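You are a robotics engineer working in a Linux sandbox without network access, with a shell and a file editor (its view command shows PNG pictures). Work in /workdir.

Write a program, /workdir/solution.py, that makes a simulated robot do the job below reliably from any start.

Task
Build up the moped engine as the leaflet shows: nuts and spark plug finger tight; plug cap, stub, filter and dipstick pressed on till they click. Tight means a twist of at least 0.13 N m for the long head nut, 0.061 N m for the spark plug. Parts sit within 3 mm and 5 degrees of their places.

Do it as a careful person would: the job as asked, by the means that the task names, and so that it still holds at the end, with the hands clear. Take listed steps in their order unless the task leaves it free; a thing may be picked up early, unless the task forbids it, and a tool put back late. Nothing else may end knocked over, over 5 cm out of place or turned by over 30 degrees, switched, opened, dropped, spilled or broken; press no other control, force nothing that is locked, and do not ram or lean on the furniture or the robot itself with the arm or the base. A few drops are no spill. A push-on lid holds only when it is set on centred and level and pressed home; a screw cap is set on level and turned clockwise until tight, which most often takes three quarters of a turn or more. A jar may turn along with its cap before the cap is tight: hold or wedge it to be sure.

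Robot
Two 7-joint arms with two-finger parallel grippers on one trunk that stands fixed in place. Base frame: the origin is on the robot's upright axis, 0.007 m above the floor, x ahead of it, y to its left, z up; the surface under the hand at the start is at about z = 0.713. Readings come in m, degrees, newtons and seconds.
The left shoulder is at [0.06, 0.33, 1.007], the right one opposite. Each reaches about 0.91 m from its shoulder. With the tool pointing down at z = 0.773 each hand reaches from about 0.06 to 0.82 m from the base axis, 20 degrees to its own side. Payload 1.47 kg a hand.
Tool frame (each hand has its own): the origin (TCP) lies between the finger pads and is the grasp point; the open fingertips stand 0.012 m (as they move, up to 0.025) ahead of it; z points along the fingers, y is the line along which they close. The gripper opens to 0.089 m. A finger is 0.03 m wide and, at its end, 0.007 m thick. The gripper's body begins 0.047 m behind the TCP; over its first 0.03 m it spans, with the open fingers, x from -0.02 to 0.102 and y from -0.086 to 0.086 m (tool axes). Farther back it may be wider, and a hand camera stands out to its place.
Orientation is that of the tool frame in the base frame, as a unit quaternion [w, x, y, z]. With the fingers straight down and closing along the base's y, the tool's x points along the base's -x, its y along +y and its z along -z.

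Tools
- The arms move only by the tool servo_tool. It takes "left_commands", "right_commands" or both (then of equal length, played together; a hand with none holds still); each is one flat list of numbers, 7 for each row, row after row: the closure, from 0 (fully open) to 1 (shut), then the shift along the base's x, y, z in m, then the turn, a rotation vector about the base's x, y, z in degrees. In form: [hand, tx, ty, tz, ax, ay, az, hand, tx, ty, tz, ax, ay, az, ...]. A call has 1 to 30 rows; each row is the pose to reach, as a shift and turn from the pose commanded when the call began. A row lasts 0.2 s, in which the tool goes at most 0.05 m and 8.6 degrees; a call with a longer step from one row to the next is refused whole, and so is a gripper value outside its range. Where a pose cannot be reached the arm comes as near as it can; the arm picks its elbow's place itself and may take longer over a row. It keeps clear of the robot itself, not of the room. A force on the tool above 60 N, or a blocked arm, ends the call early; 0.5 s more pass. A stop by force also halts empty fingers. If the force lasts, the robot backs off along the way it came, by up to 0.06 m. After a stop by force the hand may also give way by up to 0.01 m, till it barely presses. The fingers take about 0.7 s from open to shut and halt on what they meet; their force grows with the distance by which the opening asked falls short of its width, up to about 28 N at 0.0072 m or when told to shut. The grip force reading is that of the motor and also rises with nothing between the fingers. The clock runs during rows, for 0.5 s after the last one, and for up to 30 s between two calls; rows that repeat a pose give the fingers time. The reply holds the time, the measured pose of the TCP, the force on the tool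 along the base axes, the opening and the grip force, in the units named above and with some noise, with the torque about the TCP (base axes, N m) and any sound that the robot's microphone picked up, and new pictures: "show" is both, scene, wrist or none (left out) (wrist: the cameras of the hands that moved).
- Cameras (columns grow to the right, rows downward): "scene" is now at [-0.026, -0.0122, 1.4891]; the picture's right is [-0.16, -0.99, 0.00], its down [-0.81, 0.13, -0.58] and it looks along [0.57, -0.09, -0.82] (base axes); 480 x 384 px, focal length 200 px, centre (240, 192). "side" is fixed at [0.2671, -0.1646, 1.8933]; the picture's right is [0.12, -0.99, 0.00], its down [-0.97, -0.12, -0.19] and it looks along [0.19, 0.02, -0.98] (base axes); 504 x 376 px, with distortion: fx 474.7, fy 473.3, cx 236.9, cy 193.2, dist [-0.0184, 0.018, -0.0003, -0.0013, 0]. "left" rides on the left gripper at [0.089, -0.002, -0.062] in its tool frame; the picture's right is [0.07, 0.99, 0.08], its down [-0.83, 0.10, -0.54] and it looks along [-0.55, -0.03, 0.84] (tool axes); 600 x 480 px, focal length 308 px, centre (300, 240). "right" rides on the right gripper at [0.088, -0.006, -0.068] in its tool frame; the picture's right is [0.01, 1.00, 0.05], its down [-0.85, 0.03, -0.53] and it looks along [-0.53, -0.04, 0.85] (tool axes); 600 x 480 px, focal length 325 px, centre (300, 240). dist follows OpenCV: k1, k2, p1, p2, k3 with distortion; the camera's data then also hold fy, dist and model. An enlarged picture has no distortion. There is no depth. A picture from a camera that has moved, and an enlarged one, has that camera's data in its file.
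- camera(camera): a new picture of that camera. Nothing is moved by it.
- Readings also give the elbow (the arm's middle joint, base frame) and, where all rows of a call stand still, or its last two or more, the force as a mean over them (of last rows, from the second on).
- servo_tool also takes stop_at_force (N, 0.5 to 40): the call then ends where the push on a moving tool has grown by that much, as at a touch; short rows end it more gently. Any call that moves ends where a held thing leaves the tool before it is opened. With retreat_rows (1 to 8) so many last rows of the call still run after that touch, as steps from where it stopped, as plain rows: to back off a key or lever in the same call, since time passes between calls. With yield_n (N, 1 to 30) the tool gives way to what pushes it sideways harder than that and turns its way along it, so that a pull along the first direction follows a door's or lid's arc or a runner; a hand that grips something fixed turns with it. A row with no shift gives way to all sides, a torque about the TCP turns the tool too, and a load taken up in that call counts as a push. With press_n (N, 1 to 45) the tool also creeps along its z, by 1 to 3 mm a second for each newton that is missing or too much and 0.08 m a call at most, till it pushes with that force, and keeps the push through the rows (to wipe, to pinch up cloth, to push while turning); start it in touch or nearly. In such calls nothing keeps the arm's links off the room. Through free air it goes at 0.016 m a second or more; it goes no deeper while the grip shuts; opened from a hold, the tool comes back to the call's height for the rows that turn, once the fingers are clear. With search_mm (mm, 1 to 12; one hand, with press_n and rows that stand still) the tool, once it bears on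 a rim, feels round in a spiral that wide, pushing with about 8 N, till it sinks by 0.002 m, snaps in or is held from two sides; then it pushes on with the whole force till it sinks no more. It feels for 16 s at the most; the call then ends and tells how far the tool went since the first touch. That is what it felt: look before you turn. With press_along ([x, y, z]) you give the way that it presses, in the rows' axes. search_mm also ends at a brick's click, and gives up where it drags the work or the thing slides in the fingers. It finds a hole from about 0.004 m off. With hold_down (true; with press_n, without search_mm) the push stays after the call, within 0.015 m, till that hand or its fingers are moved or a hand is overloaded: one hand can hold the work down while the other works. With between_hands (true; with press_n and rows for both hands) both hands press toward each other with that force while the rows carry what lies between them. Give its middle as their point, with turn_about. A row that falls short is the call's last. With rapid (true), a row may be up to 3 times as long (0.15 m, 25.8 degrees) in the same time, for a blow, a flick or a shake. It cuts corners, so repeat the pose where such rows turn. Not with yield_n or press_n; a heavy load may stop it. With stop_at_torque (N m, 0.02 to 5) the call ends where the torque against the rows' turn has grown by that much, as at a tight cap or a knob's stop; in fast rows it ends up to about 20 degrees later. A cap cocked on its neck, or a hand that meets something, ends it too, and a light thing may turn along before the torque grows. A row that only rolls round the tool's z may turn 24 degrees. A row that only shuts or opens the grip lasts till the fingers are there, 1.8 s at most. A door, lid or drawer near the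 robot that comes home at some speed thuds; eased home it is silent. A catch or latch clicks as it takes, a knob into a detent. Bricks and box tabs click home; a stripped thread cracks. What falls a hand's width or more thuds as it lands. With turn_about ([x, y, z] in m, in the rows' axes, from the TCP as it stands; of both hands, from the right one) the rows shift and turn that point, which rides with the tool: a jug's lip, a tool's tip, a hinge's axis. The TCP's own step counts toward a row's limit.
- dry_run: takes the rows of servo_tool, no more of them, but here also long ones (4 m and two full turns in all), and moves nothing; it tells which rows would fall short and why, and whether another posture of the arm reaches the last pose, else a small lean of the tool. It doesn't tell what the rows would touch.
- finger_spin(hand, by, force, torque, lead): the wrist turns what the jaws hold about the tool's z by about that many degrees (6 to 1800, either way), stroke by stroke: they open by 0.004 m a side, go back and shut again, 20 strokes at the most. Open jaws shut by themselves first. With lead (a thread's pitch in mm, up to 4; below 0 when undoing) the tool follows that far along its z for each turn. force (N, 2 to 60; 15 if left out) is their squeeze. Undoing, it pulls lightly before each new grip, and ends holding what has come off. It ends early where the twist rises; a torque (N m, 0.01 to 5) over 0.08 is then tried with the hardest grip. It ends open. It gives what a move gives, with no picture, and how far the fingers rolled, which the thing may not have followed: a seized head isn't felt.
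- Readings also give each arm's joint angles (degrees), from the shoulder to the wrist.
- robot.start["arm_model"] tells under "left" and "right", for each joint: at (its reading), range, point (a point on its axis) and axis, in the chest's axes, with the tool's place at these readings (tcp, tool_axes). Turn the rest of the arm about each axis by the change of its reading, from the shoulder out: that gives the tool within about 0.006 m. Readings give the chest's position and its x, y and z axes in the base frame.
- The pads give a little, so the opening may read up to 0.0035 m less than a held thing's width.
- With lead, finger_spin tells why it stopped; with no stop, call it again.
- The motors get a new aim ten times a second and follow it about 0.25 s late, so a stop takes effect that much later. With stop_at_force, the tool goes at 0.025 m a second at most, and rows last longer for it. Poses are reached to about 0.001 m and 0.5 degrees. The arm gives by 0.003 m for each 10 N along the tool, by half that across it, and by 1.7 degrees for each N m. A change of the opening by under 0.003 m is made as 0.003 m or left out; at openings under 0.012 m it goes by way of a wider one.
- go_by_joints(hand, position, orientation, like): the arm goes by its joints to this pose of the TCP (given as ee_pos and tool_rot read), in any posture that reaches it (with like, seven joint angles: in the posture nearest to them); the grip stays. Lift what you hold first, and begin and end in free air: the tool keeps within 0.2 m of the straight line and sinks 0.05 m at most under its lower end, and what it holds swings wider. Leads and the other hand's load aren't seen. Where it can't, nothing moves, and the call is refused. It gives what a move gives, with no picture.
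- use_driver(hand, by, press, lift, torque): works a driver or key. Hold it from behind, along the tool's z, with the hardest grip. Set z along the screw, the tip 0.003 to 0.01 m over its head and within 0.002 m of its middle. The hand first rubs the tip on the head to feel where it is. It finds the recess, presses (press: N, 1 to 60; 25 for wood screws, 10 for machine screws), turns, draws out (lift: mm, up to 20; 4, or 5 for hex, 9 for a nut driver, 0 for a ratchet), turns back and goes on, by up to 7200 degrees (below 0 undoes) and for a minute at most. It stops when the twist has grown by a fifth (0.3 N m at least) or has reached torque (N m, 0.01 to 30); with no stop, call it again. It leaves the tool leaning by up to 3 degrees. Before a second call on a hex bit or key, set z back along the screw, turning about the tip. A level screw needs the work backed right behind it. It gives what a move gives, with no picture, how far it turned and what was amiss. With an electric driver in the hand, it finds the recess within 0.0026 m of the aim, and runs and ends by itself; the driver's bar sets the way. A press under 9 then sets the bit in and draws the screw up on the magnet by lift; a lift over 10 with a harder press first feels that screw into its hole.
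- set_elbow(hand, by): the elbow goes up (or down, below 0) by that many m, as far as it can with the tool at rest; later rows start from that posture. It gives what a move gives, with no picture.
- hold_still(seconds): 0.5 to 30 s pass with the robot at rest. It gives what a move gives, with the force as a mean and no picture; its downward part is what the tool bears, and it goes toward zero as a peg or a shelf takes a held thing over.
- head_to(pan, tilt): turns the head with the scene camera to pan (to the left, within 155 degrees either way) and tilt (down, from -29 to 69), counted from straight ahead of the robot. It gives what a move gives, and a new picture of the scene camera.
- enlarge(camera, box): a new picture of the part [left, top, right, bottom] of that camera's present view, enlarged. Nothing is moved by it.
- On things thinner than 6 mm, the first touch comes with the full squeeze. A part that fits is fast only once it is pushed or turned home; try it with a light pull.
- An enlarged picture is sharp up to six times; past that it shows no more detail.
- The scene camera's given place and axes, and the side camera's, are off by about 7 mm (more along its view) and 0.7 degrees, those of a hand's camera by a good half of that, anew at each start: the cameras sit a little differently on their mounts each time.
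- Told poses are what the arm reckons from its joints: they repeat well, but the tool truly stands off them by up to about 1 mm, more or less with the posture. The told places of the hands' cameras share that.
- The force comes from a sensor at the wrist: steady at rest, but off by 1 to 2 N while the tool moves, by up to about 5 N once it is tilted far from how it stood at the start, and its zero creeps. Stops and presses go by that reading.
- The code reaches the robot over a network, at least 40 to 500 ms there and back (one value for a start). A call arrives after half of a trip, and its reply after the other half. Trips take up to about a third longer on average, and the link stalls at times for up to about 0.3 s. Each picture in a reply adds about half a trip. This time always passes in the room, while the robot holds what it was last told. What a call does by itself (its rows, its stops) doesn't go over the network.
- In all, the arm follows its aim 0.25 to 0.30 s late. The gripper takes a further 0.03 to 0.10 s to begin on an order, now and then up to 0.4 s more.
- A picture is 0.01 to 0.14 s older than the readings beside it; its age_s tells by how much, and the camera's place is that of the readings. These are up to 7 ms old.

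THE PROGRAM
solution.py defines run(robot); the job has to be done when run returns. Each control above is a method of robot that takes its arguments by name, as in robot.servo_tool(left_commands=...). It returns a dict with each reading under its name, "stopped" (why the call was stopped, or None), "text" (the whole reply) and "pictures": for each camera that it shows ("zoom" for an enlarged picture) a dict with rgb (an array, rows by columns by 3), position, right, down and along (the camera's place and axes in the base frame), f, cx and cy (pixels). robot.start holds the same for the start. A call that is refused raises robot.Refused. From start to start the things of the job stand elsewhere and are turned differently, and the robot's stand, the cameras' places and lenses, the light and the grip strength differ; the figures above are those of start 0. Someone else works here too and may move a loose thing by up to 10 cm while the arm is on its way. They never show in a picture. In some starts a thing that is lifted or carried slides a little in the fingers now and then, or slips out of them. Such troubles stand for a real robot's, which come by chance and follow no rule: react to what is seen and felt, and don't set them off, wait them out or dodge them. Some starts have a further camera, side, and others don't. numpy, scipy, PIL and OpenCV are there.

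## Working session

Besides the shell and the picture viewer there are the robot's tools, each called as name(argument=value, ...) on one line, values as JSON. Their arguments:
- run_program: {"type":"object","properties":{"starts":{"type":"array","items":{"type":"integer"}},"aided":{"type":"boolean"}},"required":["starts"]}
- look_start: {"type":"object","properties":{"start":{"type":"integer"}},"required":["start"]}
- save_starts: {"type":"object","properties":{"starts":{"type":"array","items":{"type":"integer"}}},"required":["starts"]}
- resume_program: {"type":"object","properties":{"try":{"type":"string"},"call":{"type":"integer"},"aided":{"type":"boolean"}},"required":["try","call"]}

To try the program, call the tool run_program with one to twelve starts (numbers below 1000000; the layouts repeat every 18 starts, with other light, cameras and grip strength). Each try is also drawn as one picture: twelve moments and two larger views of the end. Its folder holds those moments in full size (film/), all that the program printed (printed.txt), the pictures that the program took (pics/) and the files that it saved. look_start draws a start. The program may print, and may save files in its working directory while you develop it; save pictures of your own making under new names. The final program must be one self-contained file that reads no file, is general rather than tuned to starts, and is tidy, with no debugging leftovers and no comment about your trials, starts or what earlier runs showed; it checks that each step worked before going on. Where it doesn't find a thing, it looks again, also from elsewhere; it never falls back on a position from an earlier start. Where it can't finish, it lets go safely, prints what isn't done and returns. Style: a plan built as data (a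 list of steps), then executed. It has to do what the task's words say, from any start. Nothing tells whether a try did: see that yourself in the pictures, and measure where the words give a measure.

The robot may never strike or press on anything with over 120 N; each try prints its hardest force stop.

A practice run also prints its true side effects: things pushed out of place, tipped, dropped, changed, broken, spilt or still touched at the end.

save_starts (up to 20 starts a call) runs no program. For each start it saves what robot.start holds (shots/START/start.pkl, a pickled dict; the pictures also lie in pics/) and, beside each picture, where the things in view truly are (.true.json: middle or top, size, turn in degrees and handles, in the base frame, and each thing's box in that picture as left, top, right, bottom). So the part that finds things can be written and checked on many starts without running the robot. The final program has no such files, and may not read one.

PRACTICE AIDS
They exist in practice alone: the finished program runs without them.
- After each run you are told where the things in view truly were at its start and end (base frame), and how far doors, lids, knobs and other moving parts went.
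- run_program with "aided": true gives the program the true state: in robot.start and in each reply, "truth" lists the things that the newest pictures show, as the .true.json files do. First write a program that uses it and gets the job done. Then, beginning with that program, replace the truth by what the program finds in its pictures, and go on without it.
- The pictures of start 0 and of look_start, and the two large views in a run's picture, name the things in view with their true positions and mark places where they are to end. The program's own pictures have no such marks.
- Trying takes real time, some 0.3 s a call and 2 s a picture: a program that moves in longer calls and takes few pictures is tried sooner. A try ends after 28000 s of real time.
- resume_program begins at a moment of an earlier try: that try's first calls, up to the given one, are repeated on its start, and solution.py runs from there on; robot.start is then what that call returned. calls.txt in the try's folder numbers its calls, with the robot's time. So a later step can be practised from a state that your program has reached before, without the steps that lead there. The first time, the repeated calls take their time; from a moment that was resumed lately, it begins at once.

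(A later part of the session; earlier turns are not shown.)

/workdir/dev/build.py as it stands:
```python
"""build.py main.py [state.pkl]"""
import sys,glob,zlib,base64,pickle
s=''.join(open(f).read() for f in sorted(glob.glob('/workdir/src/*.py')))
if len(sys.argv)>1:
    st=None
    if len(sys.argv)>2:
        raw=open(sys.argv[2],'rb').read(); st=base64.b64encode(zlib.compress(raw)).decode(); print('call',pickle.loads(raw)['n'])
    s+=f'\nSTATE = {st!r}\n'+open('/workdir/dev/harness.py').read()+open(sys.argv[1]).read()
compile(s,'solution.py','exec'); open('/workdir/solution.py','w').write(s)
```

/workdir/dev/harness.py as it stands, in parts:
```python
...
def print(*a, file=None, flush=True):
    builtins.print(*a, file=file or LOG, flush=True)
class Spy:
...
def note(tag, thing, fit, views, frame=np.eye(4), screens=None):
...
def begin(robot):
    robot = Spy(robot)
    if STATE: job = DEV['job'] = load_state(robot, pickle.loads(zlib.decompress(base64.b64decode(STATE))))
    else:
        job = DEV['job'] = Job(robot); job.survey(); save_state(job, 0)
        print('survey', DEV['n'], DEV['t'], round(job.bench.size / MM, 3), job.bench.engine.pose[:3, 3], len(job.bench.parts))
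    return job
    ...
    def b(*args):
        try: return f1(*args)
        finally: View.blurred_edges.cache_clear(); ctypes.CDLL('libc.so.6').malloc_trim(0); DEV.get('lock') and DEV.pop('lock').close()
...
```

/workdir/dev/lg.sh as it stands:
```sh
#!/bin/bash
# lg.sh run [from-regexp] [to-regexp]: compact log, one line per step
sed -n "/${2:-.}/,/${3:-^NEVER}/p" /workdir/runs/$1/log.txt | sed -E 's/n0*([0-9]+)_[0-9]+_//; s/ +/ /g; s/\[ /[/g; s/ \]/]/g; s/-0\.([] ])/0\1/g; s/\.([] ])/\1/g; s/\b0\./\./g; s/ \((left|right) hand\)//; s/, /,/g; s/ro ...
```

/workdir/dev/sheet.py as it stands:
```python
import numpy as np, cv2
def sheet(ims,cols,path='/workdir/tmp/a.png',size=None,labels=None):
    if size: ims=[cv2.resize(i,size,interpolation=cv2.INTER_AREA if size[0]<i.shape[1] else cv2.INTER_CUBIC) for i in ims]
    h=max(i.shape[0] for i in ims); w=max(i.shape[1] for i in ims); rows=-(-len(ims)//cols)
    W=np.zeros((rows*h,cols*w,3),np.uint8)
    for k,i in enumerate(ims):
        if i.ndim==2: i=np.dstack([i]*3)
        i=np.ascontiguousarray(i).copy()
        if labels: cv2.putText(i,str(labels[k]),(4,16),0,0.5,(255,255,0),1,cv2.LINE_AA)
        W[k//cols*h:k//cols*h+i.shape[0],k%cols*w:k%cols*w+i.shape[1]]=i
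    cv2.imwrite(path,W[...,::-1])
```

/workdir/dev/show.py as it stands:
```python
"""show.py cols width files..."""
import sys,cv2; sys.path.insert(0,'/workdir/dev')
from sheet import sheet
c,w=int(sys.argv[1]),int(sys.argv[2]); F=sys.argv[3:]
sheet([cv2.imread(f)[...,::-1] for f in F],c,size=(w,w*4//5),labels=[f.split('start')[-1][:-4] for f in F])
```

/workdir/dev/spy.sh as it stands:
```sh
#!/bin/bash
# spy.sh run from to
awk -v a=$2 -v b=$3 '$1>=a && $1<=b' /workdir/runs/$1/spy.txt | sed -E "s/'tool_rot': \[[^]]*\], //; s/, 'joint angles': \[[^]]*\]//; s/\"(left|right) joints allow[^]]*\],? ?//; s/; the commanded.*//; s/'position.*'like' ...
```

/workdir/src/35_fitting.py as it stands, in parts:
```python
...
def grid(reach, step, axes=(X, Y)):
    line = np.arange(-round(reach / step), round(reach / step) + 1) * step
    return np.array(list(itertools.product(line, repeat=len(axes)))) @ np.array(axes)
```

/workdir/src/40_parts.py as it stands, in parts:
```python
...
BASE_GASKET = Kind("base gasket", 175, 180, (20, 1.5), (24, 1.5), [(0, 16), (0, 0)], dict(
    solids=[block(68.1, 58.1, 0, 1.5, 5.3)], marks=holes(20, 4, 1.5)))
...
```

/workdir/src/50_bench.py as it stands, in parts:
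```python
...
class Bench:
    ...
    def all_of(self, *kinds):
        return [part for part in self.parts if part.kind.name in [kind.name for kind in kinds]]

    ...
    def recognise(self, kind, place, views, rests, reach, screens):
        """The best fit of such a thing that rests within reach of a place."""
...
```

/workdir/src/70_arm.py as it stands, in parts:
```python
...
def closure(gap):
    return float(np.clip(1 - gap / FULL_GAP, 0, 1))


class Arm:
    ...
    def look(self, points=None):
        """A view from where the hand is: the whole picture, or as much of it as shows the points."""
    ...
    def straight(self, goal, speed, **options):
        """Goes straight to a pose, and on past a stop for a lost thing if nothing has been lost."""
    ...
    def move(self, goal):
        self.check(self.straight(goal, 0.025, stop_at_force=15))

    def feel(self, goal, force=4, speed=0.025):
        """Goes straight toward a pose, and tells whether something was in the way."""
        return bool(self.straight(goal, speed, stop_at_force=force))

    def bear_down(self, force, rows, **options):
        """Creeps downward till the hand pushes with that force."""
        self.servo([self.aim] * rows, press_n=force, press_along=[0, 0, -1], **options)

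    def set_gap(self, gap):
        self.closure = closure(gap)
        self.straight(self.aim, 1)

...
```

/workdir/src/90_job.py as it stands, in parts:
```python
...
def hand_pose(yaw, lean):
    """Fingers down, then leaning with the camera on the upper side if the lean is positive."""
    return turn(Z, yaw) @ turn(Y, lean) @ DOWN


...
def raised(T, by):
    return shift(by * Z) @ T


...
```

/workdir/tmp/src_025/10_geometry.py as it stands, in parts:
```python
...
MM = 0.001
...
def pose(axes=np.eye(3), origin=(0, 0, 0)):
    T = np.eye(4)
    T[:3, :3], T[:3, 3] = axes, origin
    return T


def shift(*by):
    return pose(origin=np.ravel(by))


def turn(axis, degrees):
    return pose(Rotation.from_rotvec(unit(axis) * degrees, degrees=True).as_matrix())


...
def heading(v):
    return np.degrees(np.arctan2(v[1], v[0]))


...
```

run_program(starts=[36,37,39,40,41,45,46,48,49], aided=true)

```text
start 36: the program crashed; ended at 654 s after 345 calls; force stops 0; side effects: eng head gasket on the floor; picture: runs/027_start36/film.png
truly, at the start (base frame, m): base gasket middle [0.379, 0.221, 0.729], turned 72.0 degrees; finned cylinder barrel middle [0.395, -0.002, 0.747], turned 68.0 degrees; copper head gasket middle [0.362, 0.108, 0.729], turned -100.0 degrees; cylinder head middle [0.551, 0.169, 0.73], turned 130.0 degrees; thick washer middle [0.354, -0.354, 0.732], turned -71.0 degrees; thick washer middle [0.358, -0.401, 0.732], turned -102.0 degrees; thick washer middle [0.36, -0.449, 0.732], turned -68.0 degrees; thick washer middle [0.362, -0.497, 0.732], turned -72.0 degrees; long head nut middle [0.501, -0.26, 0.72], turned 113.0 degrees; long head nut middle [0.423, -0.149, 0.72], turned -57.0 degrees; long head nut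 middle [0.657, -0.553, 0.72], turned -27.0 degrees; long head nut middle [0.395, -0.22, 0.72], turned -37.0 degrees; spark plug middle [0.539, -0.506, 0.722], turned 178.0 degrees; spark plug cap middle [0.346, -0.248, 0.724], turned 56.0 degrees; intake stub middle [0.69, -0.128, 0.728], turned -50.0 degrees; air filter middle [0.626, -0.27, 0.737], turned 147.0 degrees
truly, at the end (base frame, m): base gasket middle [0.538, -0.061, 0.818], turned 89.0 degrees; finned cylinder barrel middle [0.539, -0.061, 0.853], turned 87.0 degrees; copper head gasket middle [-0.108, 0.306, -0.006], turned 179.0 degrees; cylinder head middle [0.551, 0.169, 0.73], turned 130.0 degrees; thick washer middle [0.354, -0.354, 0.732], turned -71.0 degrees; thick washer middle [0.358, -0.401, 0.732], turned -102.0 degrees; thick washer middle [0.36, -0.449, 0.732], turned -68.0 degrees; thick washer middle [0.362, -0.497, 0.732], turned -72.0 degrees; long head nut middle [0.501, -0.26, 0.72], turned 113.0 degrees; long head nut middle [0.423, -0.149, 0.72], turned -57.0 degrees; long head nut middle [0.657, -0.553, 0.72], turned -27.0 degrees; long head nut middle [0.395, -0.22, 0.72], turned -37.0 degrees; spark plug middle [0.539, -0.506, 0.722], turned 178.0 degrees; spark plug cap middle [0.346, -0.248, 0.724], turned 56.0 degrees; intake stub middle [0.69, -0.128, 0.728], turned -50.0 degrees; air filter middle [0.626, -0.27, 0.737], turned 147.0 degrees
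Traceback (most recent call last):
  File "solution.py", line 1860, in run
    save_state(job, k + 1)
    ~~~~~~~~~~^^^^^^^^^^^^
  File "solution.py", line 1793, in save_state
    mounted=[b.parts.index(p) for p in job.bench.mounted], arms=[(a.mount, a.fix, a.closure, a.eye, a.lens['f'], vars(a.chain)) for a in job.arms], n=DEV['n'])
             ~~~~~~~~~~~~~^^^
ValueError: <<run_path>.Thing object at 0x7f0b937d77d0> is not in list

start 37: the program crashed; ended at 413 s after 203 calls; force stops 0; side effects: none; picture: runs/027_start37/film.png
truly, at the start (base frame, m): base gasket middle [0.307, 0.076, 0.733], turned 108.0 degrees; finned cylinder barrel middle [0.43, 0.151, 0.749], turned -53.0 degrees; copper head gasket middle [0.307, 0.188, 0.733], turned 70.0 degrees; cylinder head middle [0.513, 0.287, 0.732], turned 152.0 degrees; thick washer middle [0.271, -0.206, 0.734], turned -57.0 degrees; thick washer middle [0.275, -0.253, 0.734], turned 84.0 degrees; thick washer middle [0.278, -0.3, 0.734], turned -103.0 degrees; thick washer middle [0.282, -0.348, 0.734], turned -70.0 degrees; long head nut middle [0.561, -0.231, 0.722], turned 142.0 degrees; long head nut middle [0.314, -0.019, 0.722], turned 25.0 degrees; long head nut middle [0.605, -0.21, 0.722], turned 96.0 degrees; long head nut middle [0.537, -0.176, 0.722], turned -124.0 degrees; spark plug middle [0.573, -0.009, 0.724], turned 72.0 degrees; spark plug cap middle [0.55, 0.094, 0.726], turned -102.0 degrees; intake stub middle [0.244, -0.037, 0.73], turned 101.0 degrees; air filter middle [0.581, -0.101, 0.739], turned 18.0 degrees
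truly, at the end (base frame, m): base gasket middle [0.292, 0.101, 0.726], turned 104.0 degrees; finned cylinder barrel middle [0.43, 0.151, 0.749], turned -53.0 degrees; copper head gasket middle [0.307, 0.188, 0.733], turned 70.0 degrees; cylinder head middle [0.513, 0.287, 0.732], turned 152.0 degrees; thick washer middle [0.271, -0.206, 0.734], turned -57.0 degrees; thick washer middle [0.275, -0.253, 0.734], turned 84.0 degrees; thick washer middle [0.278, -0.3, 0.734], turned -103.0 degrees; thick washer middle [0.282, -0.348, 0.734], turned -70.0 degrees; long head nut middle [0.561, -0.231, 0.722], turned 142.0 degrees; long head nut middle [0.314, -0.019, 0.722], turned 25.0 degrees; long head nut middle [0.605, -0.21, 0.722], turned 96.0 degrees; long head nut middle [0.537, -0.176, 0.722], turned -124.0 degrees; spark plug middle [0.573, -0.009, 0.724], turned 72.0 degrees; spark plug cap middle [0.55, 0.094, 0.726], turned -102.0 degrees; intake stub middle [0.244, -0.037, 0.73], turned 101.0 degrees; air filter middle [0.581, -0.101, 0.739], turned 18.0 degrees
Traceback (most recent call last):
  File "solution.py", line 1860, in run
    save_state(job, k + 1)
    ~~~~~~~~~~^^^^^^^^^^^^
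  File "solution.py", line 1793, in save_state
    mounted=[b.parts.index(p) for p in job.bench.mounted], arms=[(a.mount, a.fix, a.closure, a.eye, a.lens['f'], vars(a.chain)) for a in job.arms], n=DEV['n'])
             ~~~~~~~~~~~~~^^^
ValueError: <<run_path>.Thing object at 0x7fa98ecd13d0> is not in list

start 39: the program crashed; ended at 501 s after 216 calls; force stops 0; side effects: none; picture: runs/027_start39/film.png
truly, at the start (base frame, m): base gasket middle [0.286, 0.458, 0.73], turned 93.0 degrees; finned cylinder barrel middle [0.439, 0.486, 0.748], turned 66.0 degrees; copper head gasket middle [0.31, 0.35, 0.73], turned -78.0 degrees; cylinder head middle [0.549, 0.489, 0.731], turned -174.0 degrees; thick washer middle [0.354, -0.11, 0.733], turned 106.0 degrees; thick washer middle [0.358, -0.155, 0.733], turned -90.0 degrees; thick washer middle [0.365, -0.201, 0.733], turned -71.0 degrees; thick washer middle [0.369, -0.248, 0.733], turned 78.0 degrees; long head nut middle [0.599, 0.207, 0.721], turned 38.0 degrees; long head nut middle [0.744, -0.059, 0.721], turned 135.0 degrees; long head nut middle [0.34, 0.037, 0.721], turned -45.0 degrees; long head nut middle [0.295, 0.246, 0.721], turned -44.0 degrees; spark plug middle [0.259, -0.035, 0.723], turned -126.0 degrees; spark plug cap middle [0.523, -0.012, 0.725], turned -153.0 degrees; intake stub middle [0.629, -0.073, 0.729], turned 24.0 degrees; air filter middle [0.569, 0.077, 0.738], turned -65.0 degrees
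truly, at the end (base frame, m): base gasket middle [0.239, 0.44, 0.715], turned 103.0 degrees; finned cylinder barrel middle [0.439, 0.486, 0.748], turned 66.0 degrees; copper head gasket middle [0.31, 0.35, 0.73], turned -78.0 degrees; cylinder head middle [0.549, 0.489, 0.731], turned -174.0 degrees; thick washer middle [0.354, -0.11, 0.733], turned 106.0 degrees; thick washer middle [0.358, -0.155, 0.733], turned -90.0 degrees; thick washer middle [0.365, -0.201, 0.733], turned -71.0 degrees; thick washer middle [0.369, -0.248, 0.733], turned 78.0 degrees; long head nut middle [0.599, 0.207, 0.721], turned 38.0 degrees; long head nut middle [0.744, -0.059, 0.721], turned 135.0 degrees; long head nut middle [0.34, 0.037, 0.721], turned -45.0 degrees; long head nut middle [0.295, 0.246, 0.721], turned -44.0 degrees; spark plug middle [0.259, -0.035, 0.723], turned -126.0 degrees; spark plug cap middle [0.523, -0.012, 0.725], turned -153.0 degrees; intake stub middle [0.629, -0.073, 0.729], turned 24.0 degrees; air filter middle [0.569, 0.077, 0.738], turned -65.0 degrees
Traceback (most recent call last):
  File "solution.py", line 1860, in run
    save_state(job, k + 1)
    ~~~~~~~~~~^^^^^^^^^^^^
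  File "solution.py", line 1793, in save_state
    mounted=[b.parts.index(p) for p in job.bench.mounted], arms=[(a.mount, a.fix, a.closure, a.eye, a.lens['f'], vars(a.chain)) for a in job.arms], n=DEV['n'])
             ~~~~~~~~~~~~~^^^
ValueError: <<run_path>.Thing object at 0x7f2e325cb110> is not in list

start 40: the program crashed; ended at 172 s after 94 calls; force stops 0; side effects: none; picture: runs/027_start40/film.png
truly, at the start (base frame, m): base gasket middle [0.452, -0.048, 0.735], turned 82.0 degrees; finned cylinder barrel middle [0.459, 0.064, 0.75], turned -119.0 degrees; copper head gasket middle [0.451, -0.157, 0.735], turned -81.0 degrees; cylinder head middle [0.648, 0.425, 0.734], turned -110.0 degrees; thick washer middle [0.445, 0.316, 0.736], turned 94.0 degrees; thick washer middle [0.436, 0.274, 0.736], turned 98.0 degrees; thick washer middle [0.427, 0.233, 0.736], turned -94.0 degrees; thick washer middle [0.42, 0.189, 0.736], turned 63.0 degrees; long head nut middle [0.728, -0.098, 0.725], turned -142.0 degrees; long head nut middle [0.525, -0.163, 0.725], turned -88.0 degrees; long head nut middle [0.667, -0.348, 0.725], turned 21.0 degrees; long head nut middle [0.745, -0.185, 0.725], turned -55.0 degrees; spark plug middle [0.46, -0.327, 0.727], turned 135.0 degrees; spark plug cap middle [0.586, -0.323, 0.729], turned -174.0 degrees; intake stub middle [0.666, -0.138, 0.733], turned 69.0 degrees; air filter middle [0.705, 0.111, 0.741], turned -93.0 degrees
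truly, at the end (base frame, m): base gasket middle [0.477, -0.081, 0.729], turned 88.0 degrees; finned cylinder barrel middle [0.459, 0.064, 0.75], turned -119.0 degrees; copper head gasket middle [0.458, -0.158, 0.735], turned -87.0 degrees; cylinder head middle [0.648, 0.425, 0.734], turned -110.0 degrees; thick washer middle [0.445, 0.316, 0.736], turned 94.0 degrees; thick washer middle [0.436, 0.274, 0.736], turned 98.0 degrees; thick washer middle [0.427, 0.233, 0.736], turned -94.0 degrees; thick washer middle [0.42, 0.189, 0.736], turned 63.0 degrees; long head nut middle [0.728, -0.098, 0.725], turned -142.0 degrees; long head nut middle [0.525, -0.163, 0.725], turned -88.0 degrees; long head nut middle [0.667, -0.348, 0.725], turned 21.0 degrees; long head nut middle [0.745, -0.185, 0.725], turned -55.0 degrees; spark plug middle [0.46, -0.327, 0.727], turned 135.0 degrees; spark plug cap middle [0.586, -0.323, 0.729], turned -174.0 degrees; intake stub middle [0.666, -0.138, 0.733], turned 69.0 degrees; air filter middle [0.705, 0.111, 0.741], turned -93.0 degrees
Traceback (most recent call last):
  File "solution.py", line 1860, in run
    save_state(job, k + 1)
    ~~~~~~~~~~^^^^^^^^^^^^
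  File "solution.py", line 1793, in save_state
    mounted=[b.parts.index(p) for p in job.bench.mounted], arms=[(a.mount, a.fix, a.closure, a.eye, a.lens['f'], vars(a.chain)) for a in job.arms], n=DEV['n'])
             ~~~~~~~~~~~~~^^^
ValueError: <<run_path>.Thing object at 0x7fe455506ed0> is not in list

start 41: the program crashed; ended at 315 s after 158 calls; force stops 0; side effects: none; picture: runs/027_start41/film.png
truly, at the start (base frame, m): base gasket middle [0.325, 0.4, 0.734], turned -88.0 degrees; finned cylinder barrel middle [0.525, 0.297, 0.749], turned 117.0 degrees; copper head gasket middle [0.353, 0.303, 0.734], turned -76.0 degrees; cylinder head middle [0.55, 0.458, 0.733], turned -18.0 degrees; thick washer middle [0.381, -0.114, 0.734], turned 120.0 degrees; thick washer middle [0.379, -0.157, 0.734], turned -90.0 degrees; thick washer middle [0.378, -0.201, 0.734], turned -82.0 degrees; thick washer middle [0.377, -0.244, 0.734], turned 70.0 degrees; long head nut middle [0.329, 0.162, 0.724], turned -172.0 degrees; long head nut middle [0.318, -0.007, 0.724], turned -134.0 degrees; long head nut middle [0.43, -0.276, 0.724], turned 137.0 degrees; long head nut middle [0.313, -0.203, 0.724], turned 50.0 degrees; spark plug middle [0.365, 0.063, 0.725], turned -144.0 degrees; spark plug cap middle [0.464, -0.314, 0.727], turned -8.0 degrees; intake stub middle [0.559, -0.33, 0.731], turned -89.0 degrees; air filter middle [0.6, 0.04, 0.739], turned 58.0 degrees
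truly, at the end (base frame, m): base gasket middle [0.401, 0.38, 0.718], turned -12.0 degrees; finned cylinder barrel middle [0.525, 0.297, 0.749], turned 117.0 degrees; copper head gasket middle [0.354, 0.298, 0.734], turned -75.0 degrees; cylinder head middle [0.55, 0.458, 0.733], turned -18.0 degrees; thick washer middle [0.381, -0.114, 0.734], turned 120.0 degrees; thick washer middle [0.379, -0.157, 0.734], turned -90.0 degrees; thick washer middle [0.378, -0.201, 0.734], turned -82.0 degrees; thick washer middle [0.377, -0.244, 0.734], turned 70.0 degrees; long head nut middle [0.329, 0.162, 0.724], turned -172.0 degrees; long head nut middle [0.318, -0.007, 0.724], turned -134.0 degrees; long head nut middle [0.43, -0.276, 0.724], turned 137.0 degrees; long head nut middle [0.313, -0.203, 0.724], turned 50.0 degrees; spark plug middle [0.365, 0.063, 0.725], turned -144.0 degrees; spark plug cap middle [0.464, -0.314, 0.727], turned -8.0 degrees; intake stub middle [0.559, -0.33, 0.731], turned -89.0 degrees; air filter middle [0.6, 0.04, 0.739], turned 58.0 degrees
Traceback (most recent call last):
  File "solution.py", line 1860, in run
    save_state(job, k + 1)
    ~~~~~~~~~~^^^^^^^^^^^^
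  File "solution.py", line 1793, in save_state
    mounted=[b.parts.index(p) for p in job.bench.mounted], arms=[(a.mount, a.fix, a.closure, a.eye, a.lens['f'], vars(a.chain)) for a in job.arms], n=DEV['n'])
             ~~~~~~~~~~~~~^^^
ValueError: <<run_path>.Thing object at 0x7f32e6baca10> is not in list

start 45: the program crashed; ended at 1286 s after 758 calls; force stops 0; side effects: none; picture: runs/027_start45/film.png
truly, at the start (base frame, m): base gasket middle [0.493, -0.323, 0.743], turned 100.0 degrees; finned cylinder barrel middle [0.472, 0.03, 0.758], turned -175.0 degrees; copper head gasket middle [0.467, -0.219, 0.743], turned -80.0 degrees; cylinder head middle [0.723, 0.374, 0.741], turned -146.0 degrees; thick washer middle [0.587, 0.368, 0.743], turned 53.0 degrees; thick washer middle [0.565, 0.326, 0.743], turned 40.0 degrees; thick washer middle [0.542, 0.285, 0.743], turned 62.0 degrees; thick washer middle [0.521, 0.245, 0.743], turned -114.0 degrees; long head nut middle [0.76, -0.297, 0.732], turned -63.0 degrees; long head nut middle [0.571, -0.408, 0.732], turned 64.0 degrees; long head nut middle [0.433, -0.454, 0.732], turned 154.0 degrees; long head nut middle [0.73, -0.485, 0.732], turned 46.0 degrees; spark plug middle [0.441, -0.129, 0.734], turned -9.0 degrees; spark plug cap middle [0.724, -0.363, 0.735], turned 16.0 degrees; intake stub middle [0.451, -0.05, 0.74], turned -164.0 degrees; air filter middle [0.655, -0.264, 0.748], turned 157.0 degrees
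truly, at the end (base frame, m): base gasket middle [0.632, 0.008, 0.826], turned -97.0 degrees; finned cylinder barrel middle [0.631, 0.008, 0.86], turned 83.0 degrees; copper head gasket middle [0.631, 0.008, 0.893], turned 83.0 degrees; cylinder head middle [0.632, 0.007, 0.91], turned 83.0 degrees; thick washer middle [0.566, 0.349, 0.74], turned 176.0 degrees; thick washer middle [0.656, 0.029, 0.918], turned 100.0 degrees; thick washer middle [0.613, 0.035, 0.918], turned -62.0 degrees; thick washer middle [0.652, -0.018, 0.918], turned 109.0 degrees; long head nut middle [0.76, -0.297, 0.732], turned -63.0 degrees; long head nut middle [0.571, -0.408, 0.732], turned 64.0 degrees; long head nut middle [0.433, -0.454, 0.732], turned 154.0 degrees; long head nut middle [0.73, -0.485, 0.732], turned 46.0 degrees; spark plug middle [0.441, -0.129, 0.734], turned -9.0 degrees; spark plug cap middle [0.724, -0.363, 0.735], turned 16.0 degrees; intake stub middle [0.451, -0.05, 0.74], turned -164.0 degrees; air filter middle [0.655, -0.264, 0.748], turned 157.0 degrees
Traceback (most recent call last):
  File "solution.py", line 1860, in run
    save_state(job, k + 1)
    ~~~~~~~~~~^^^^^^^^^^^^
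  File "solution.py", line 1793, in save_state
    mounted=[b.parts.index(p) for p in job.bench.mounted], arms=[(a.mount, a.fix, a.closure, a.eye, a.lens['f'], vars(a.chain)) for a in job.arms], n=DEV['n'])
             ~~~~~~~~~~~~~^^^
ValueError: <<run_path>.Thing object at 0x7ff4319d3fb0> is not in list

start 46: the program crashed; ended at 470 s after 266 calls; force stops 0; side effects: none; picture: runs/027_start46/film.png
truly, at the start (base frame, m): base gasket middle [0.442, 0.165, 0.736], turned -48.0 degrees; finned cylinder barrel middle [0.7, 0.463, 0.75], turned -159.0 degrees; copper head gasket middle [0.418, 0.268, 0.736], turned -90.0 degrees; cylinder head middle [0.665, 0.283, 0.734], turned 6.0 degrees; thick washer middle [0.475, -0.198, 0.736], turned 66.0 degrees; thick washer middle [0.477, -0.241, 0.736], turned -101.0 degrees; thick washer middle [0.48, -0.284, 0.736], turned -104.0 degrees; thick washer middle [0.48, -0.328, 0.736], turned 106.0 degrees; long head nut middle [0.458, 0.076, 0.725], turned 89.0 degrees; long head nut middle [0.544, -0.104, 0.725], turned -151.0 degrees; long head nut middle [0.72, 0.093, 0.725], turned 18.0 degrees; long head nut middle [0.777, -0.373, 0.725], turned -97.0 degrees; spark plug middle [0.738, -0.182, 0.727], turned 88.0 degrees; spark plug cap middle [0.531, -0.292, 0.729], turned 141.0 degrees; intake stub middle [0.77, -0.091, 0.733], turned -79.0 degrees; air filter middle [0.483, -0.033, 0.741], turned -37.0 degrees
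truly, at the end (base frame, m): base gasket middle [0.629, 0.032, 0.815], turned 95.0 degrees; finned cylinder barrel middle [0.628, 0.032, 0.846], turned 95.0 degrees; copper head gasket middle [0.428, 0.292, 0.73], turned -71.0 degrees; cylinder head middle [0.665, 0.283, 0.734], turned 6.0 degrees; thick washer middle [0.475, -0.198, 0.736], turned 66.0 degrees; thick washer middle [0.477, -0.241, 0.736], turned -101.0 degrees; thick washer middle [0.48, -0.284, 0.736], turned -104.0 degrees; thick washer middle [0.48, -0.328, 0.736], turned 106.0 degrees; long head nut middle [0.458, 0.076, 0.725], turned 89.0 degrees; long head nut middle [0.544, -0.104, 0.725], turned -151.0 degrees; long head nut middle [0.72, 0.093, 0.725], turned 18.0 degrees; long head nut middle [0.777, -0.373, 0.725], turned -97.0 degrees; spark plug middle [0.738, -0.182, 0.727], turned 88.0 degrees; spark plug cap middle [0.531, -0.292, 0.729], turned 141.0 degrees; intake stub middle [0.77, -0.091, 0.733], turned -79.0 degrees; air filter middle [0.483, -0.033, 0.741], turned -37.0 degrees
Traceback (most recent call last):
  File "solution.py", line 1860, in run
    save_state(job, k + 1)
    ~~~~~~~~~~^^^^^^^^^^^^
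  File "solution.py", line 1793, in save_state
    mounted=[b.parts.index(p) for p in job.bench.mounted], arms=[(a.mount, a.fix, a.closure, a.eye, a.lens['f'], vars(a.chain)) for a in job.arms], n=DEV['n'])
             ~~~~~~~~~~~~~^^^
ValueError: <<run_path>.Thing object at 0x7f376e663590> is not in list

start 48: the program crashed; ended at 253 s after 120 calls; force stops 0; side effects: none; picture: runs/027_start48/film.png
truly, at the start (base frame, m): base gasket middle [0.37, 0.358, 0.732], turned -79.0 degrees; finned cylinder barrel middle [0.334, 0.015, 0.747], turned 173.0 degrees; copper head gasket middle [0.391, 0.248, 0.732], turned -79.0 degrees; cylinder head middle [0.604, 0.249, 0.731], turned -86.0 degrees; thick washer middle [0.276, -0.102, 0.733], turned -84.0 degrees; thick washer middle [0.28, -0.145, 0.733], turned -84.0 degrees; thick washer middle [0.285, -0.189, 0.733], turned -84.0 degrees; long head nut middle [0.633, 0.015, 0.722], turned -179.0 degrees; long head nut middle [0.507, -0.134, 0.722], turned 111.0 degrees; long head nut middle [0.504, -0.222, 0.722], turned 132.0 degrees; long head nut middle [0.568, -0.122, 0.722], turned -6.0 degrees; spark plug middle [0.402, -0.417, 0.723], turned -166.0 degrees; spark plug cap middle [0.597, -0.032, 0.725], turned -112.0 degrees; intake stub middle [0.369, -0.074, 0.729], turned -76.0 degrees; air filter middle [0.593, -0.179, 0.737], turned -21.0 degrees; oil dipstick middle [0.502, -0.41, 0.726], turned 99.0 degrees
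truly, at the end (base frame, m): base gasket middle [0.33, 0.344, 0.727], turned -107.0 degrees; finned cylinder barrel middle [0.334, 0.015, 0.747], turned 173.0 degrees; copper head gasket middle [0.362, 0.255, 0.732], turned -76.0 degrees; cylinder head middle [0.604, 0.249, 0.731], turned -86.0 degrees; thick washer middle [0.271, -0.059, 0.733], turned -84.0 degrees; thick washer middle [0.276, -0.102, 0.733], turned -84.0 degrees; thick washer middle [0.28, -0.145, 0.733], turned -84.0 degrees; thick washer middle [0.285, -0.189, 0.733], turned -84.0 degrees; long head nut middle [0.633, 0.015, 0.722], turned -179.0 degrees; long head nut middle [0.507, -0.134, 0.722], turned 111.0 degrees; long head nut middle [0.504, -0.222, 0.722], turned 132.0 degrees; long head nut middle [0.568, -0.122, 0.722], turned -6.0 degrees; spark plug middle [0.402, -0.417, 0.723], turned -166.0 degrees; spark plug cap middle [0.597, -0.032, 0.725], turned -112.0 degrees; intake stub middle [0.369, -0.074, 0.729], turned -76.0 degrees; air filter middle [0.593, -0.179, 0.737], turned -21.0 degrees
Traceback (most recent call last):
  File "solution.py", line 1860, in run
    save_state(job, k + 1)
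    ~~~~~~~~~~^^^^^^^^^^^^
  File "solution.py", line 1793, in save_state
    mounted=[b.parts.index(p) for p in job.bench.mounted], arms=[(a.mount, a.fix, a.closure, a.eye, a.lens['f'], vars(a.chain)) for a in job.arms], n=DEV['n'])
             ~~~~~~~~~~~~~^^^
ValueError: <<run_path>.Thing object at 0x7f727c5a2390> is not in list

start 49: the program crashed; ended at 748 s after 355 calls; force stops 0; side effects: eng head gasket on the floor; picture: runs/027_start49/film.png
truly, at the start (base frame, m): base gasket middle [0.372, 0.223, 0.734], turned 50.0 degrees; finned cylinder barrel middle [0.678, 0.012, 0.75], turned -70.0 degrees; copper head gasket middle [0.362, 0.117, 0.734], turned 79.0 degrees; cylinder head middle [0.563, 0.297, 0.733], turned -51.0 degrees; thick washer middle [0.428, -0.157, 0.735], turned -114.0 degrees; thick washer middle [0.43, -0.2, 0.735], turned 87.0 degrees; thick washer middle [0.434, -0.245, 0.735], turned 113.0 degrees; thick washer middle [0.435, -0.291, 0.735], turned 89.0 degrees; long head nut middle [0.533, 0.157, 0.724], turned 10.0 degrees; long head nut middle [0.372, 0.003, 0.724], turned -59.0 degrees; long head nut middle [0.58, -0.123, 0.724], turned -127.0 degrees; long head nut middle [0.495, -0.163, 0.724], turned 138.0 degrees; spark plug middle [0.705, -0.099, 0.726], turned -67.0 degrees; spark plug cap middle [0.428, -0.027, 0.728], turned 131.0 degrees; intake stub middle [0.615, -0.414, 0.732], turned -46.0 degrees; air filter middle [0.526, -0.45, 0.74], turned -2.0 degrees
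truly, at the end (base frame, m): base gasket middle [0.552, 0.058, 0.815], turned 95.0 degrees; finned cylinder barrel middle [0.551, 0.059, 0.847], turned 95.0 degrees; copper head gasket middle [0.314, 0.025, -0.002], turned 77.0 degrees; cylinder head middle [0.563, 0.297, 0.733], turned -51.0 degrees; thick washer middle [0.428, -0.157, 0.735], turned -114.0 degrees; thick washer middle [0.43, -0.2, 0.735], turned 87.0 degrees; thick washer middle [0.434, -0.245, 0.735], turned 113.0 degrees; long head nut middle [0.533, 0.157, 0.724], turned 10.0 degrees; long head nut middle [0.372, 0.003, 0.724], turned -59.0 degrees; long head nut middle [0.58, -0.123, 0.724], turned -127.0 degrees; long head nut middle [0.495, -0.163, 0.724], turned 138.0 degrees; spark plug middle [0.705, -0.099, 0.726], turned -67.0 degrees; spark plug cap middle [0.428, -0.027, 0.728], turned 131.0 degrees; intake stub middle [0.615, -0.414, 0.732], turned -46.0 degrees; air filter middle [0.526, -0.45, 0.74], turned -2.0 degrees; oil dipstick middle [0.391, -0.449, 0.728], turned -148.0 degrees
Traceback (most recent call last):
  File "solution.py", line 1860, in run
    save_state(job, k + 1)
    ~~~~~~~~~~^^^^^^^^^^^^
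  File "solution.py", line 1793, in save_state
    mounted=[b.parts.index(p) for p in job.bench.mounted], arms=[(a.mount, a.fix, a.closure, a.eye, a.lens['f'], vars(a.chain)) for a in job.arms], n=DEV['n'])
             ~~~~~~~~~~~~~^^^
ValueError: <<run_path>.Thing object at 0x7fd5729688f0> is not in list
```

```bash
cd /workdir; sed -i 's/s\/np.float64\/\/g;/s\/np.float64\/\/g; \/POSTURE\/d; s\/array\/\/g; s\/Trying again: (the )?\/!\/;/' dev/lg.sh; for s in 37 39 40 41 48; do echo -n "== $s"; dev/lg.sh 027_start$s DROPPED | cut -c1-1000; done; for s in 36 49; do echo -n "== $s"; dev/lg.sh 027_start$s "STEP 2" | cut -c1-1000; done
```

```text
== 37DROPPED [-15 13 93] [.291 .087 .856];!dropped.;locate .08 [6.9 -1.7 0];leads [((.65),([.291,.1 ,.732])),((.11),([.308,.048,.731]))];locate .32 [1.8 1.7 0];leads [((.46),([.29 ,.099,.732])),((.1),([.315,.048,.73]))];locate .44 [1.2 .6 0];!no base gasket is to be seen.;leads [((.6),([.291,.099,.73])),((.13),([.309,.049,.732]))];locate .48 [-.5 1.4 0];plan ((.89),'right',10,10);hover .32;!base gasket has been moved.;locate .43 [-.6 .2 0];leads [((.51),([.291,.099,.73])),((.11),([.312,.048,.731]))];locate .28 [1.1 2.1 0];leads [((.47),([.29 ,.099,.731])),((.1),([.315,.048,.73]))];locate .37 [3.9 2 0];!no base gasket is to be seen.;TROUBLE gave up;
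== 39DROPPED [-11 -10 10] [.276 .449 .77];!dropped.;locate .18 [-8.4 -.5 -.1];leads [((.55),([.254,.445,.73])),((.11),([.301,.461,.731]))];locate .47 [1 -.2 0];plan ((1.19),'left',20,20);hover .48;gripped .0 [-.1 -.2 .2];!fingers did not get the base gasket.;locate .11 [-7.1 -6.6 0];leads [((.42),([.238,.444,.729])),((.01),([.297,.402,.731]))];locate .28 [2.2 -3.2 0];leads [((.71),([.239,.44 ,.714])),((.34),([.245,.439,.73]))];locate .00 [.2 0 0];locate .27 [-3.9 1.7 0];!no base gasket is to be seen.;leads [((.51),([.244,.437,.73])),((.06),([.291,.456,.731]))];locate .31 [-3.4 3.5 0];leads [((.73),([.238,.44 ,.713])),((.34),([.245,.439,.729]))];locate .00 [.4 -.7 0];locate .35 [-4.5 3.5 0];!no base gasket is to be seen.;TROUBLE gave up;
== 40DROPPED [10 -19 65] [.462 -.068 .831];!dropped.;locate .13 [-4.8 -3.9 -.1];leads [((.66),([.464,-.079,.734])),((.11),([.453,-.032,.734]))];locate .52 [-.5 -.6 0];plan ((.42),'right',10,10);hover .36;!base gasket has been moved.;locate .51 [.4 -.1 0];plan ((.41),'right',10,10);hover .36;!base gasket has been moved.;locate .50 [0 -.1 0];plan ((.44),'right',20,20);hover .50;gripped 38.1 [.2 .7 .3];!fingers did not get the base gasket.;TROUBLE gave up;
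== 41DROPPED [11 -14 84] [.336 .385 .848];!dropped.;locate .06 [-1.3 3.4 -.1];leads [((.86),([.396,.375,.717])),((.39),([.395,.377,.731]))];locate .00 [.1 -.1 0];locate .33 [1.8 -1.2 0];leads [((.83),([.396,.375,.717])),((.08),([.391,.329,.717]))];locate .96 [.1 0 .1];plan ((.38),'left',0,0);hover .94;[128] F;gripped .0 [1.3 .1 4.3];!fingers did not get the base gasket.;locate .96 [1.8 1.1 0];plan ((.39),'left',10,10);hover .95;[141] F;gripped .0 [1.1 -.3 4.4];!fingers did not get the base gasket.;locate .95 [3.8 10 0];plan ((.22),'left',10,10);hover .95;[154] F;gripped .0 [1.2 .1 4.3];!fingers did not get the base gasket.;TROUBLE gave up;
== 48DROPPED [-12 -6 31] [.356 .354 .793];!dropped.;locate .08 [6.6 -7.9 0];leads [((.65),([.363,.328,.729])),((.08),([.367,.379,.732]))];locate .47 [1.2 -.7 0];plan ((.64),'left',10,10);hover .40;gripped 35.9 [1.1 .3 2.8];!fingers did not get the base gasket.;locate .17 [-8.5 8.1 0];leads [((.66),([.349,.334,.73])),((.23),([.354,.382,.731]))];locate .47 [1.3 .7 0];plan ((.84),'left',10,10);hover .24;!base gasket has been moved.;locate .51 [-.9 -.6 0];plan ((.9),'left',10,10);hover .38;[116] F;gripped 10.0 [2.1 -.2 8.1];!fingers did not get the base gasket.;TROUBLE gave up;
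== 36
STEP 2 copper head gasket call 159 t 310.3 real 337;locate .98 [1.3 -.9 0];plan ((.08),'right',0,0);hover .98;gripped 58.0 [-.5 .1 -.2];[172] heard: thud;DROPPED [-3 17 59] [.358 .125 .818];!dropped.;[173] heard: thud;locate .09 [4.8 -3.7 0];leads [((.21),([.381,.213,.728])),((.19),([.375,.107,.728]))];locate .15 [.1 3.3 0];leads [((.18),([.38 ,.218,.729])),((.18),([.377,.161,.728]))];!no copper head gasket is to be seen.;leads [((.26),([.366,.075,.728])),((.16),([.645,-.261,.712]))];locate .08 [3 3.6 0];leads [((.17),([.379,.166,.728])),((.17),([.381,.216,.728]))];!no copper head gasket is to be seen.;leads [((.12),([.379,.243,.729])),((.09),([.367,.091,.727]))];leads [((.2),([.373,.108,.727])),((.18),([.38 ,.219,.729]))];locate .15 [-1.7 -6.6 0];!no copper head gasket is to be seen.;TROUBLE gave up;
== 49
STEP 2 copper head gasket call 184 t 396.8 real 466;locate .96 [-.3 -.9 0];plan ((.19),'left',0,0);hover .96;gripped 58.3 [.1 .3 -.1];[198] heard: thud;DROPPED [-14 16 107] [.347 .132 .873];!dropped.;[199] heard: thud;locate .08 [7.6 3.4 0];leads [((.18),([.365,.129,.734])),((.17),([.368,.182,.734]))];leads [((.2),([.364,.097,.735])),((.18),([.369,.181,.733]))];!no copper head gasket is to be seen.;leads [((.11),([.459,-.268,.735])),((.11),([.425,-.191,.734]))];leads [((.2),([.363,.097,.735])),((.18),([.365,.134,.735]))];!no copper head gasket is to be seen.;leads [((.21),([.36 ,.078,.735])),((.11),([.433,-.012,.719]))];locate .03 [1.2 7.9 0];leads [((.2),([.364,.096,.735])),((.18),([.369,.181,.733]))];locate .09 [.1 -6.4 0];!no copper head gasket is to be seen.;TROUBLE gave up;
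```

```bash
cd /workdir && python3 dev/show.py 4 400 $(ls runs/027_start37/*locate.jpg | sed -n 3,4p) $(ls runs/027_start40/*hover.jpg | sed -n 2p) $(ls runs/027_start48/*hover.jpg | sed -n 2p) $(ls runs/027_start41/*hover.jpg | sed -n 2p) $(ls runs/027_start39/*hover.jpg | sed -n 2p) $(ls runs/027_start45/*locate.jpg | tail -2); dev/spy.sh 027_start41 124 131 200; dev/lg.sh 027_start45 "STEP 3" | sed -E 's/;(grip|engine|hover|low|after|\[[0-9]+\] F)[^;]*//g' | cut -c1-800; cat dev/m_x.py
```

```text
124 255.6 go_by_joints hand: left : [-7.665 -5.331 0.0 155.405 0.007 29.923 159.886] -> ee_pos: [0.396 0.3754 0.7988] F: [-0.3 -0.3 0.0] torque: [0.03 -0.04 0.0] gap: 0.064 gf: 0.0 
125 255.6 enlarge camera: left box: [202.7 155.89 420.13 329.84] ->  2.76 times; it has an f cx and cy of its own: 
126 257.8 stop_at_force: 15 left: ([0.2807 0.0002 -0.0003 -0.0297 0.0406 -0.0506 -0.1636] 6) -> ee_pos: [0.3958 0.3747 0.7686] F: [-0.1 0.3 -0.1] torque: [-0.05 -0.01 0.01] gap: 0.064 gf: 0.1 
127 259.7 stop_at_force: 4 left: ([0.2807 0.0001 0.0001 -0.0268 -0.0406 0.0505 0.0264] 6) -> ee_pos: [0.3967 0.3749 0.7425] F: [0.0 0.1 0.0] torque: [-0.02 0.0 0.01] gap: 0.064 gf: 0.2 
128 261.4 stop_at_force: 3 left: ([0.2807 -0.0002 0.0 -0.008 -0.0406 0.0505 -0.0192] 6) -> ee_pos: [0.3958 0.3747 0.7381] F: [0.2 0.1 0.4] torque: [-0.04 0.01 0.01] gap: 0.064 gf: 0.1 stopped: "stoppe
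129 262.2 stop_at_force: 15 left: ([0.2807 0.0 0.0 0.0023 0.0 0.0 0.0] 1) -> ee_pos: [0.3955 0.3748 0.74] F: [0.1 0.1 -0.3] torque: [-0.04 0.01 0.0] gap: 0.064 gf: 0.0 
130 264.0 left: ([1.0 0.0 0.0 0.0 0.0 0.0 0.0] 1) -> ee_pos: [0.3974 0.375 0.7433] F: [-0.1 -0.4 7.0] mean force: [-0.37 -0.31 5.8] torque: [-0.05 -0.02 -0.01] gap: 0.0 gf: 21.9 
131 265.7 left: ([0.2807 0.0 0.0 0.0 0.0 0.0 0.0] 1) -> ee_pos: [0.3971 0.3753 0.7435] F: [-0.1 0.0 0.0] mean force: [-0.15 0.08 0.51] torque: [-0.02 -0.02 0.01] gap: 0.064 gf: 0.0 

STEP 3 cylinder head call 205 t 384.7 real 428;locate .88 [.5 .1 0];plan ((.31),'left',10,10);DROPPED [1 6 21] [.724 .38 .794];!dropped.;locate .25 [4.9 -2.9 0];leads [((.81),([.726,.38 ,.725])),((.05),([.959,.246,.725]))];locate .87 [.6 -.2 .1];plan ((.29),'left',10,10);
STEP 4 washer call 255 t 467.6 real 503;locate .64 [.7 0 0];plan ((.16),'left',10,10);[268] heard: thud;DROPPED [-7 7 107] [.534 .292 .88];!dropped.;locate .10 [6.5 .6 0];leads [((.66),([.522,.31 ,.739])),((.22),([.583,.385,.742]))];locate .46 [-1.8 -3.7 0];plan ((.17),'left',10,10);!washer has been moved.;locate .47 [-.1 .1 0];plan ((.21),'left',10,10);!washer has been moved.;locate .40 [3.4 -1.6 0];leads [((.42),([.542,.287,.739])),((.34),([.519,.308,.741]))];locate .00 [1.1 .4 0];locate .45 [1.1 -1.2 0];leads [((.73),([.519,.307,.726])),((.33),([.468,-.187,.739]))];locate .60 [.5 -.2 0];plan ((.21),'left',10,10);!washer is not home.;
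STEP 5 washer call 379 t 665.9 real 663;locate .57 [.3 -.8 0];plan ((.34),'left',10,10);DROPPED [-7 -6 29] [.513 .238 .801];!dropped.;locate .24 [7 6.9 0];leads [((.56),([.505,.217,.741])),((.53),([.542,.285,.739]))];locate .47 [-.7 -1.8 0];plan ((.37),'left',10,10);!washer has been moved.;locate .43 [-.4 -.4 0];leads [((.75),([.503,.215,.724])),((.19),([.476,-.281,.74]))];locate .51 [.3 .6 0];plan ((.4),'left',10,10);[445] went: [.0024,-.0005,-.0006];searched [1.6 1.2 6.6];
STEP 6 washer call 448 t 782.5 real 894;locate .00 [.8 -.1 0];leads [((.76),([.564,.326,.741])),((.03),([.465,-.229,.74]))];locate .67 [.5 -.1 0];plan ((.23),'left',10,10);[474] heard: thud;DROPPED [-13 17 100] [.551 .343 .873];!dropped.;locate .07 [2.1 -6.3 0];leads [((.44),([.542,.286,.739])),((.4),([.52 ,.246,.74]))];locate .00 [1.1 -1.9 0];locate .09 [1.2 1.4 0];leads [((.67),([.527,.506,.725])),((.32),([.469,-.187,.739]))];locate .57 [.5 -.4 0];plan ((.72),'left',10,10);
STEP 7 washer call 559 t 954.1 real 1057;locate .66 [1.2 -.4 0];plan ((.15),'left',10,10);DROPPED [2 -11 41] [.588 .356 .815];!dropped.;locate .14 [-2.2 5.6 0];leads [((.07),([.478,-.278,.741])),((.03),([.465,-.229,.74]))];leads [((.32),([.469,-.187,.739])),((.12),([.462,-.232,.741]))];locate .29 [.9 .3 0];!no washer is to be seen.;leads [((.31),([.468,-.186,.74])),((.28),([.522,.221,.74]))];locate .15 [.9 -.6 0];locate .11 [1.1 4.6 0];leads [((.31),([.469,-.186,.739])),((.29),([.564,.35 ,.741]))];locate .26 [.4 -.7 0];locate .11 [3.6 5 0];!no washer is to be seen.;leads [((.0),([.503,-.326,.74])),((.0),([.492,-.27 ,.74]))];leads [((.33),([.564,.348,.742])),((.3),([.469,-.187,.739]))];locate .00 [2.4 6.4 0];locate .25 [1 -.2 0];!no washer is to be seen.;TROUBLE gave up;
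def run(robot):
    job = begin(robot); b = job.bench; step = PLAN[0]
    def tr(): return [(t['centre'], t.get('tilt')) for t in DEV['truth'] if 'base' in t['name']][:1]
    part = b.all_of(step.kind)[0]; part.pose = raised(job.seat(step), 35 * b.size)
    for a in job.arms: a.closure = closure(a.gap)
    job.arms[0].move(raised(job.arms[0].tool, 0.09))
    for a in job.arms: a.park()
    def tool(k): 
        seat = job.seat(step); gap = (53, 58)[k % 2] * b.size
        return shift(apply(seat, 1.5 * b.size * Z)) @ hand_pose(heading(seat[:, 0]) + 90 * k, 90) @ shift(HALF_FINGER, 0, 14 * MM - fingertip(gap))
    def way(T): return [raised(T, .055) @ shift(-.06 * Z), raised(T, .055), raised(T, .025), raised(T, .002)]
    c, a, k = min((a.costs([way(tool(k))], 0.066, [part])[0], i, k) for i, a in enumerate(job.arms) for k in range(4)); arm = job.arms[a]; print(c, arm.name, k)
    def rep(tag): print(tag, ((arm.tool - tool(k))[:3, 3] / b.size).round(1), arm.force, arm.gap, turn_between(tool(k), arm.tool).round(1))
    arm.set_gap(0.066); arm.travel(*way(tool(k))); job.check_on_seat(arm, part, step); print(tr())
    arm.feel(way(tool(k))[1], 4); job.check_on_seat(arm, part, step)
    arm.set_gap((53, 58)[k % 2] * b.size); rep('gap')
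    arm.feel(tool(k), 4); rep('felt')
    note("in", part, None, [arm.look(part.middle + grid(0.04, 0.04))]); print(tr())
    arm.feel(raised(tool(k), -0.01), 20); rep('felt')
    note("in", part, None, [arm.look(part.middle + grid(0.04, 0.04))]); print(tr())
    for f in (10, 20):
        arm.bear_down(f, 10, yield_n=2); rep(f)
    note("in", part, None, [arm.look(part.middle + grid(0.04, 0.04))])
    arm.feel(raised(arm.tool, 0.01), 10); arm.set_gap(68 * b.size); arm.move(way(tool(k))[1]); job.check_on_seat(arm, part, step); print(tr())
```

View /workdir/tmp/a.png

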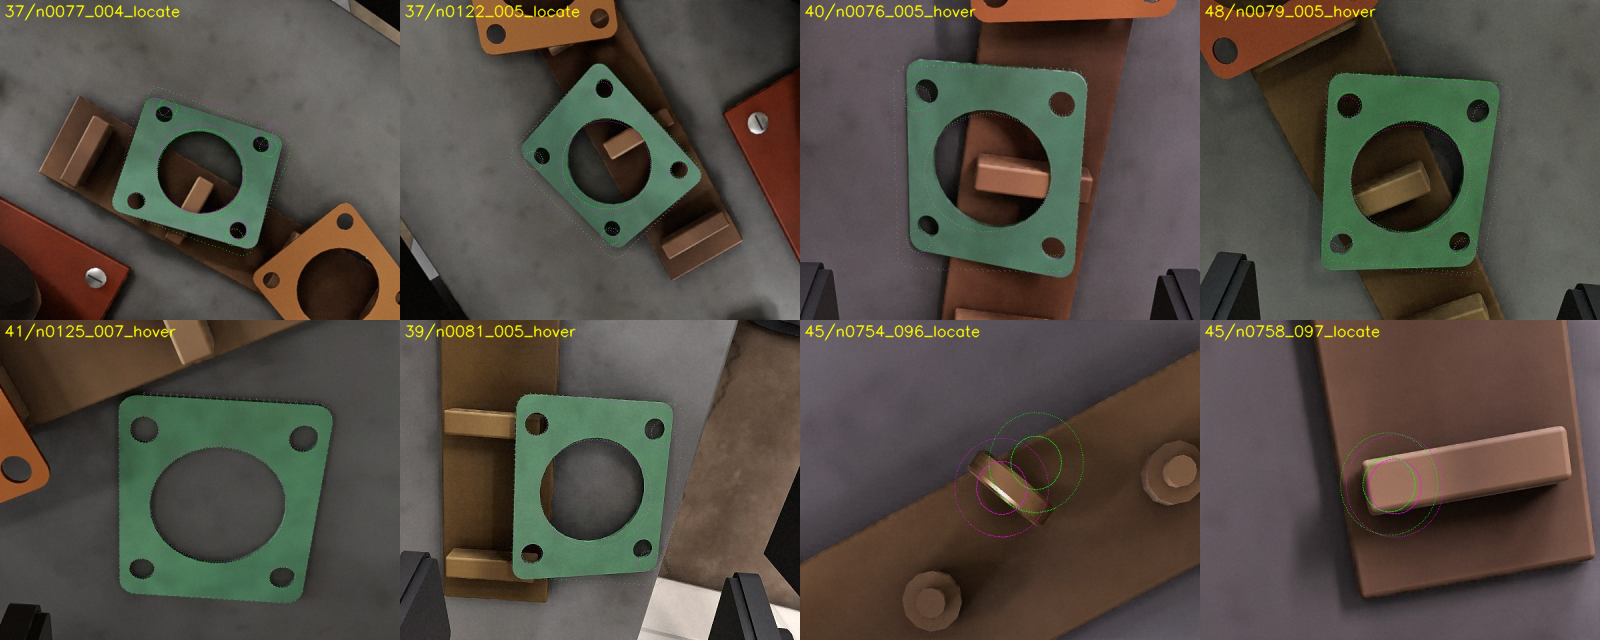

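```bash
cd /workdir && cat > dev/m_x.py <<'EOF'
def run(robot):
    job = begin(robot); b = job.bench; arm = job.arms[1]; arm.closure = closure(arm.gap); T0 = arm.tool; g0 = arm.gap
    part = b.all_of(BASE_GASKET)[0]; part.pose = shift(0.396, 0.375, b.height) @ turn(Z, heading(T0[:, 0]))
    def rep(tag): print(tag, ((arm.tool - T0)[:3, 3] / MM).round(1), arm.force, round(arm.gap / b.size, 1))
    def see():
        arm.move(raised(T0, .04)); v = [arm.look(part.middle + grid(.05, .05))]
        fit = b.recognise(part.kind, part.middle, v, [(0, 0)], 12 * MM, []); note('see', part, fit, v); return fit
    for mode in ('press3', 'press8', 'press15', 'touch'):
        fit = see(); part.pose = fit.pose
        yaw = min((heading(fit.pose[:, 0]) + k for k in (0, 180)), key=lambda y: norm(hand_pose(y, 0)[:3, :3] - T0[:3, :3]))
        T = shift(*fit.pose[:2, 3], T0[2, 3]) @ hand_pose(yaw, 0)
        arm.move(T); arm.feel(raised(T, -.01), 3, .008); rep('touch')
        if mode == 'touch': arm.set_gap(50 * b.size)
        else:
            arm.bear_down(int(mode[5:]), 5); rep('pressed'); arm.closure = closure(50 * b.size); arm.bear_down(int(mode[5:]), 8)
        rep(mode); note('grip', part, None, [arm.look(part.middle + grid(.05, .05))])
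        arm.straight(raised(T, .02), .02); rep('lifted'); note('lift', part, None, [arm.look(part.middle + grid(.05, .05))])
        arm.feel(raised(T, -.01), 3, .008); arm.set_gap(g0)
EOF
python3 dev/build.py dev/m_x.py runs/027_start41/state_0.pkl; sed -n 126,129p runs/027_start41/calls.txt | cut -c1-150
```

```text
call 44
126 257.8 s servo_tool
127 259.7 s servo_tool
128 261.4 s servo_tool
129 262.2 s servo_tool
```

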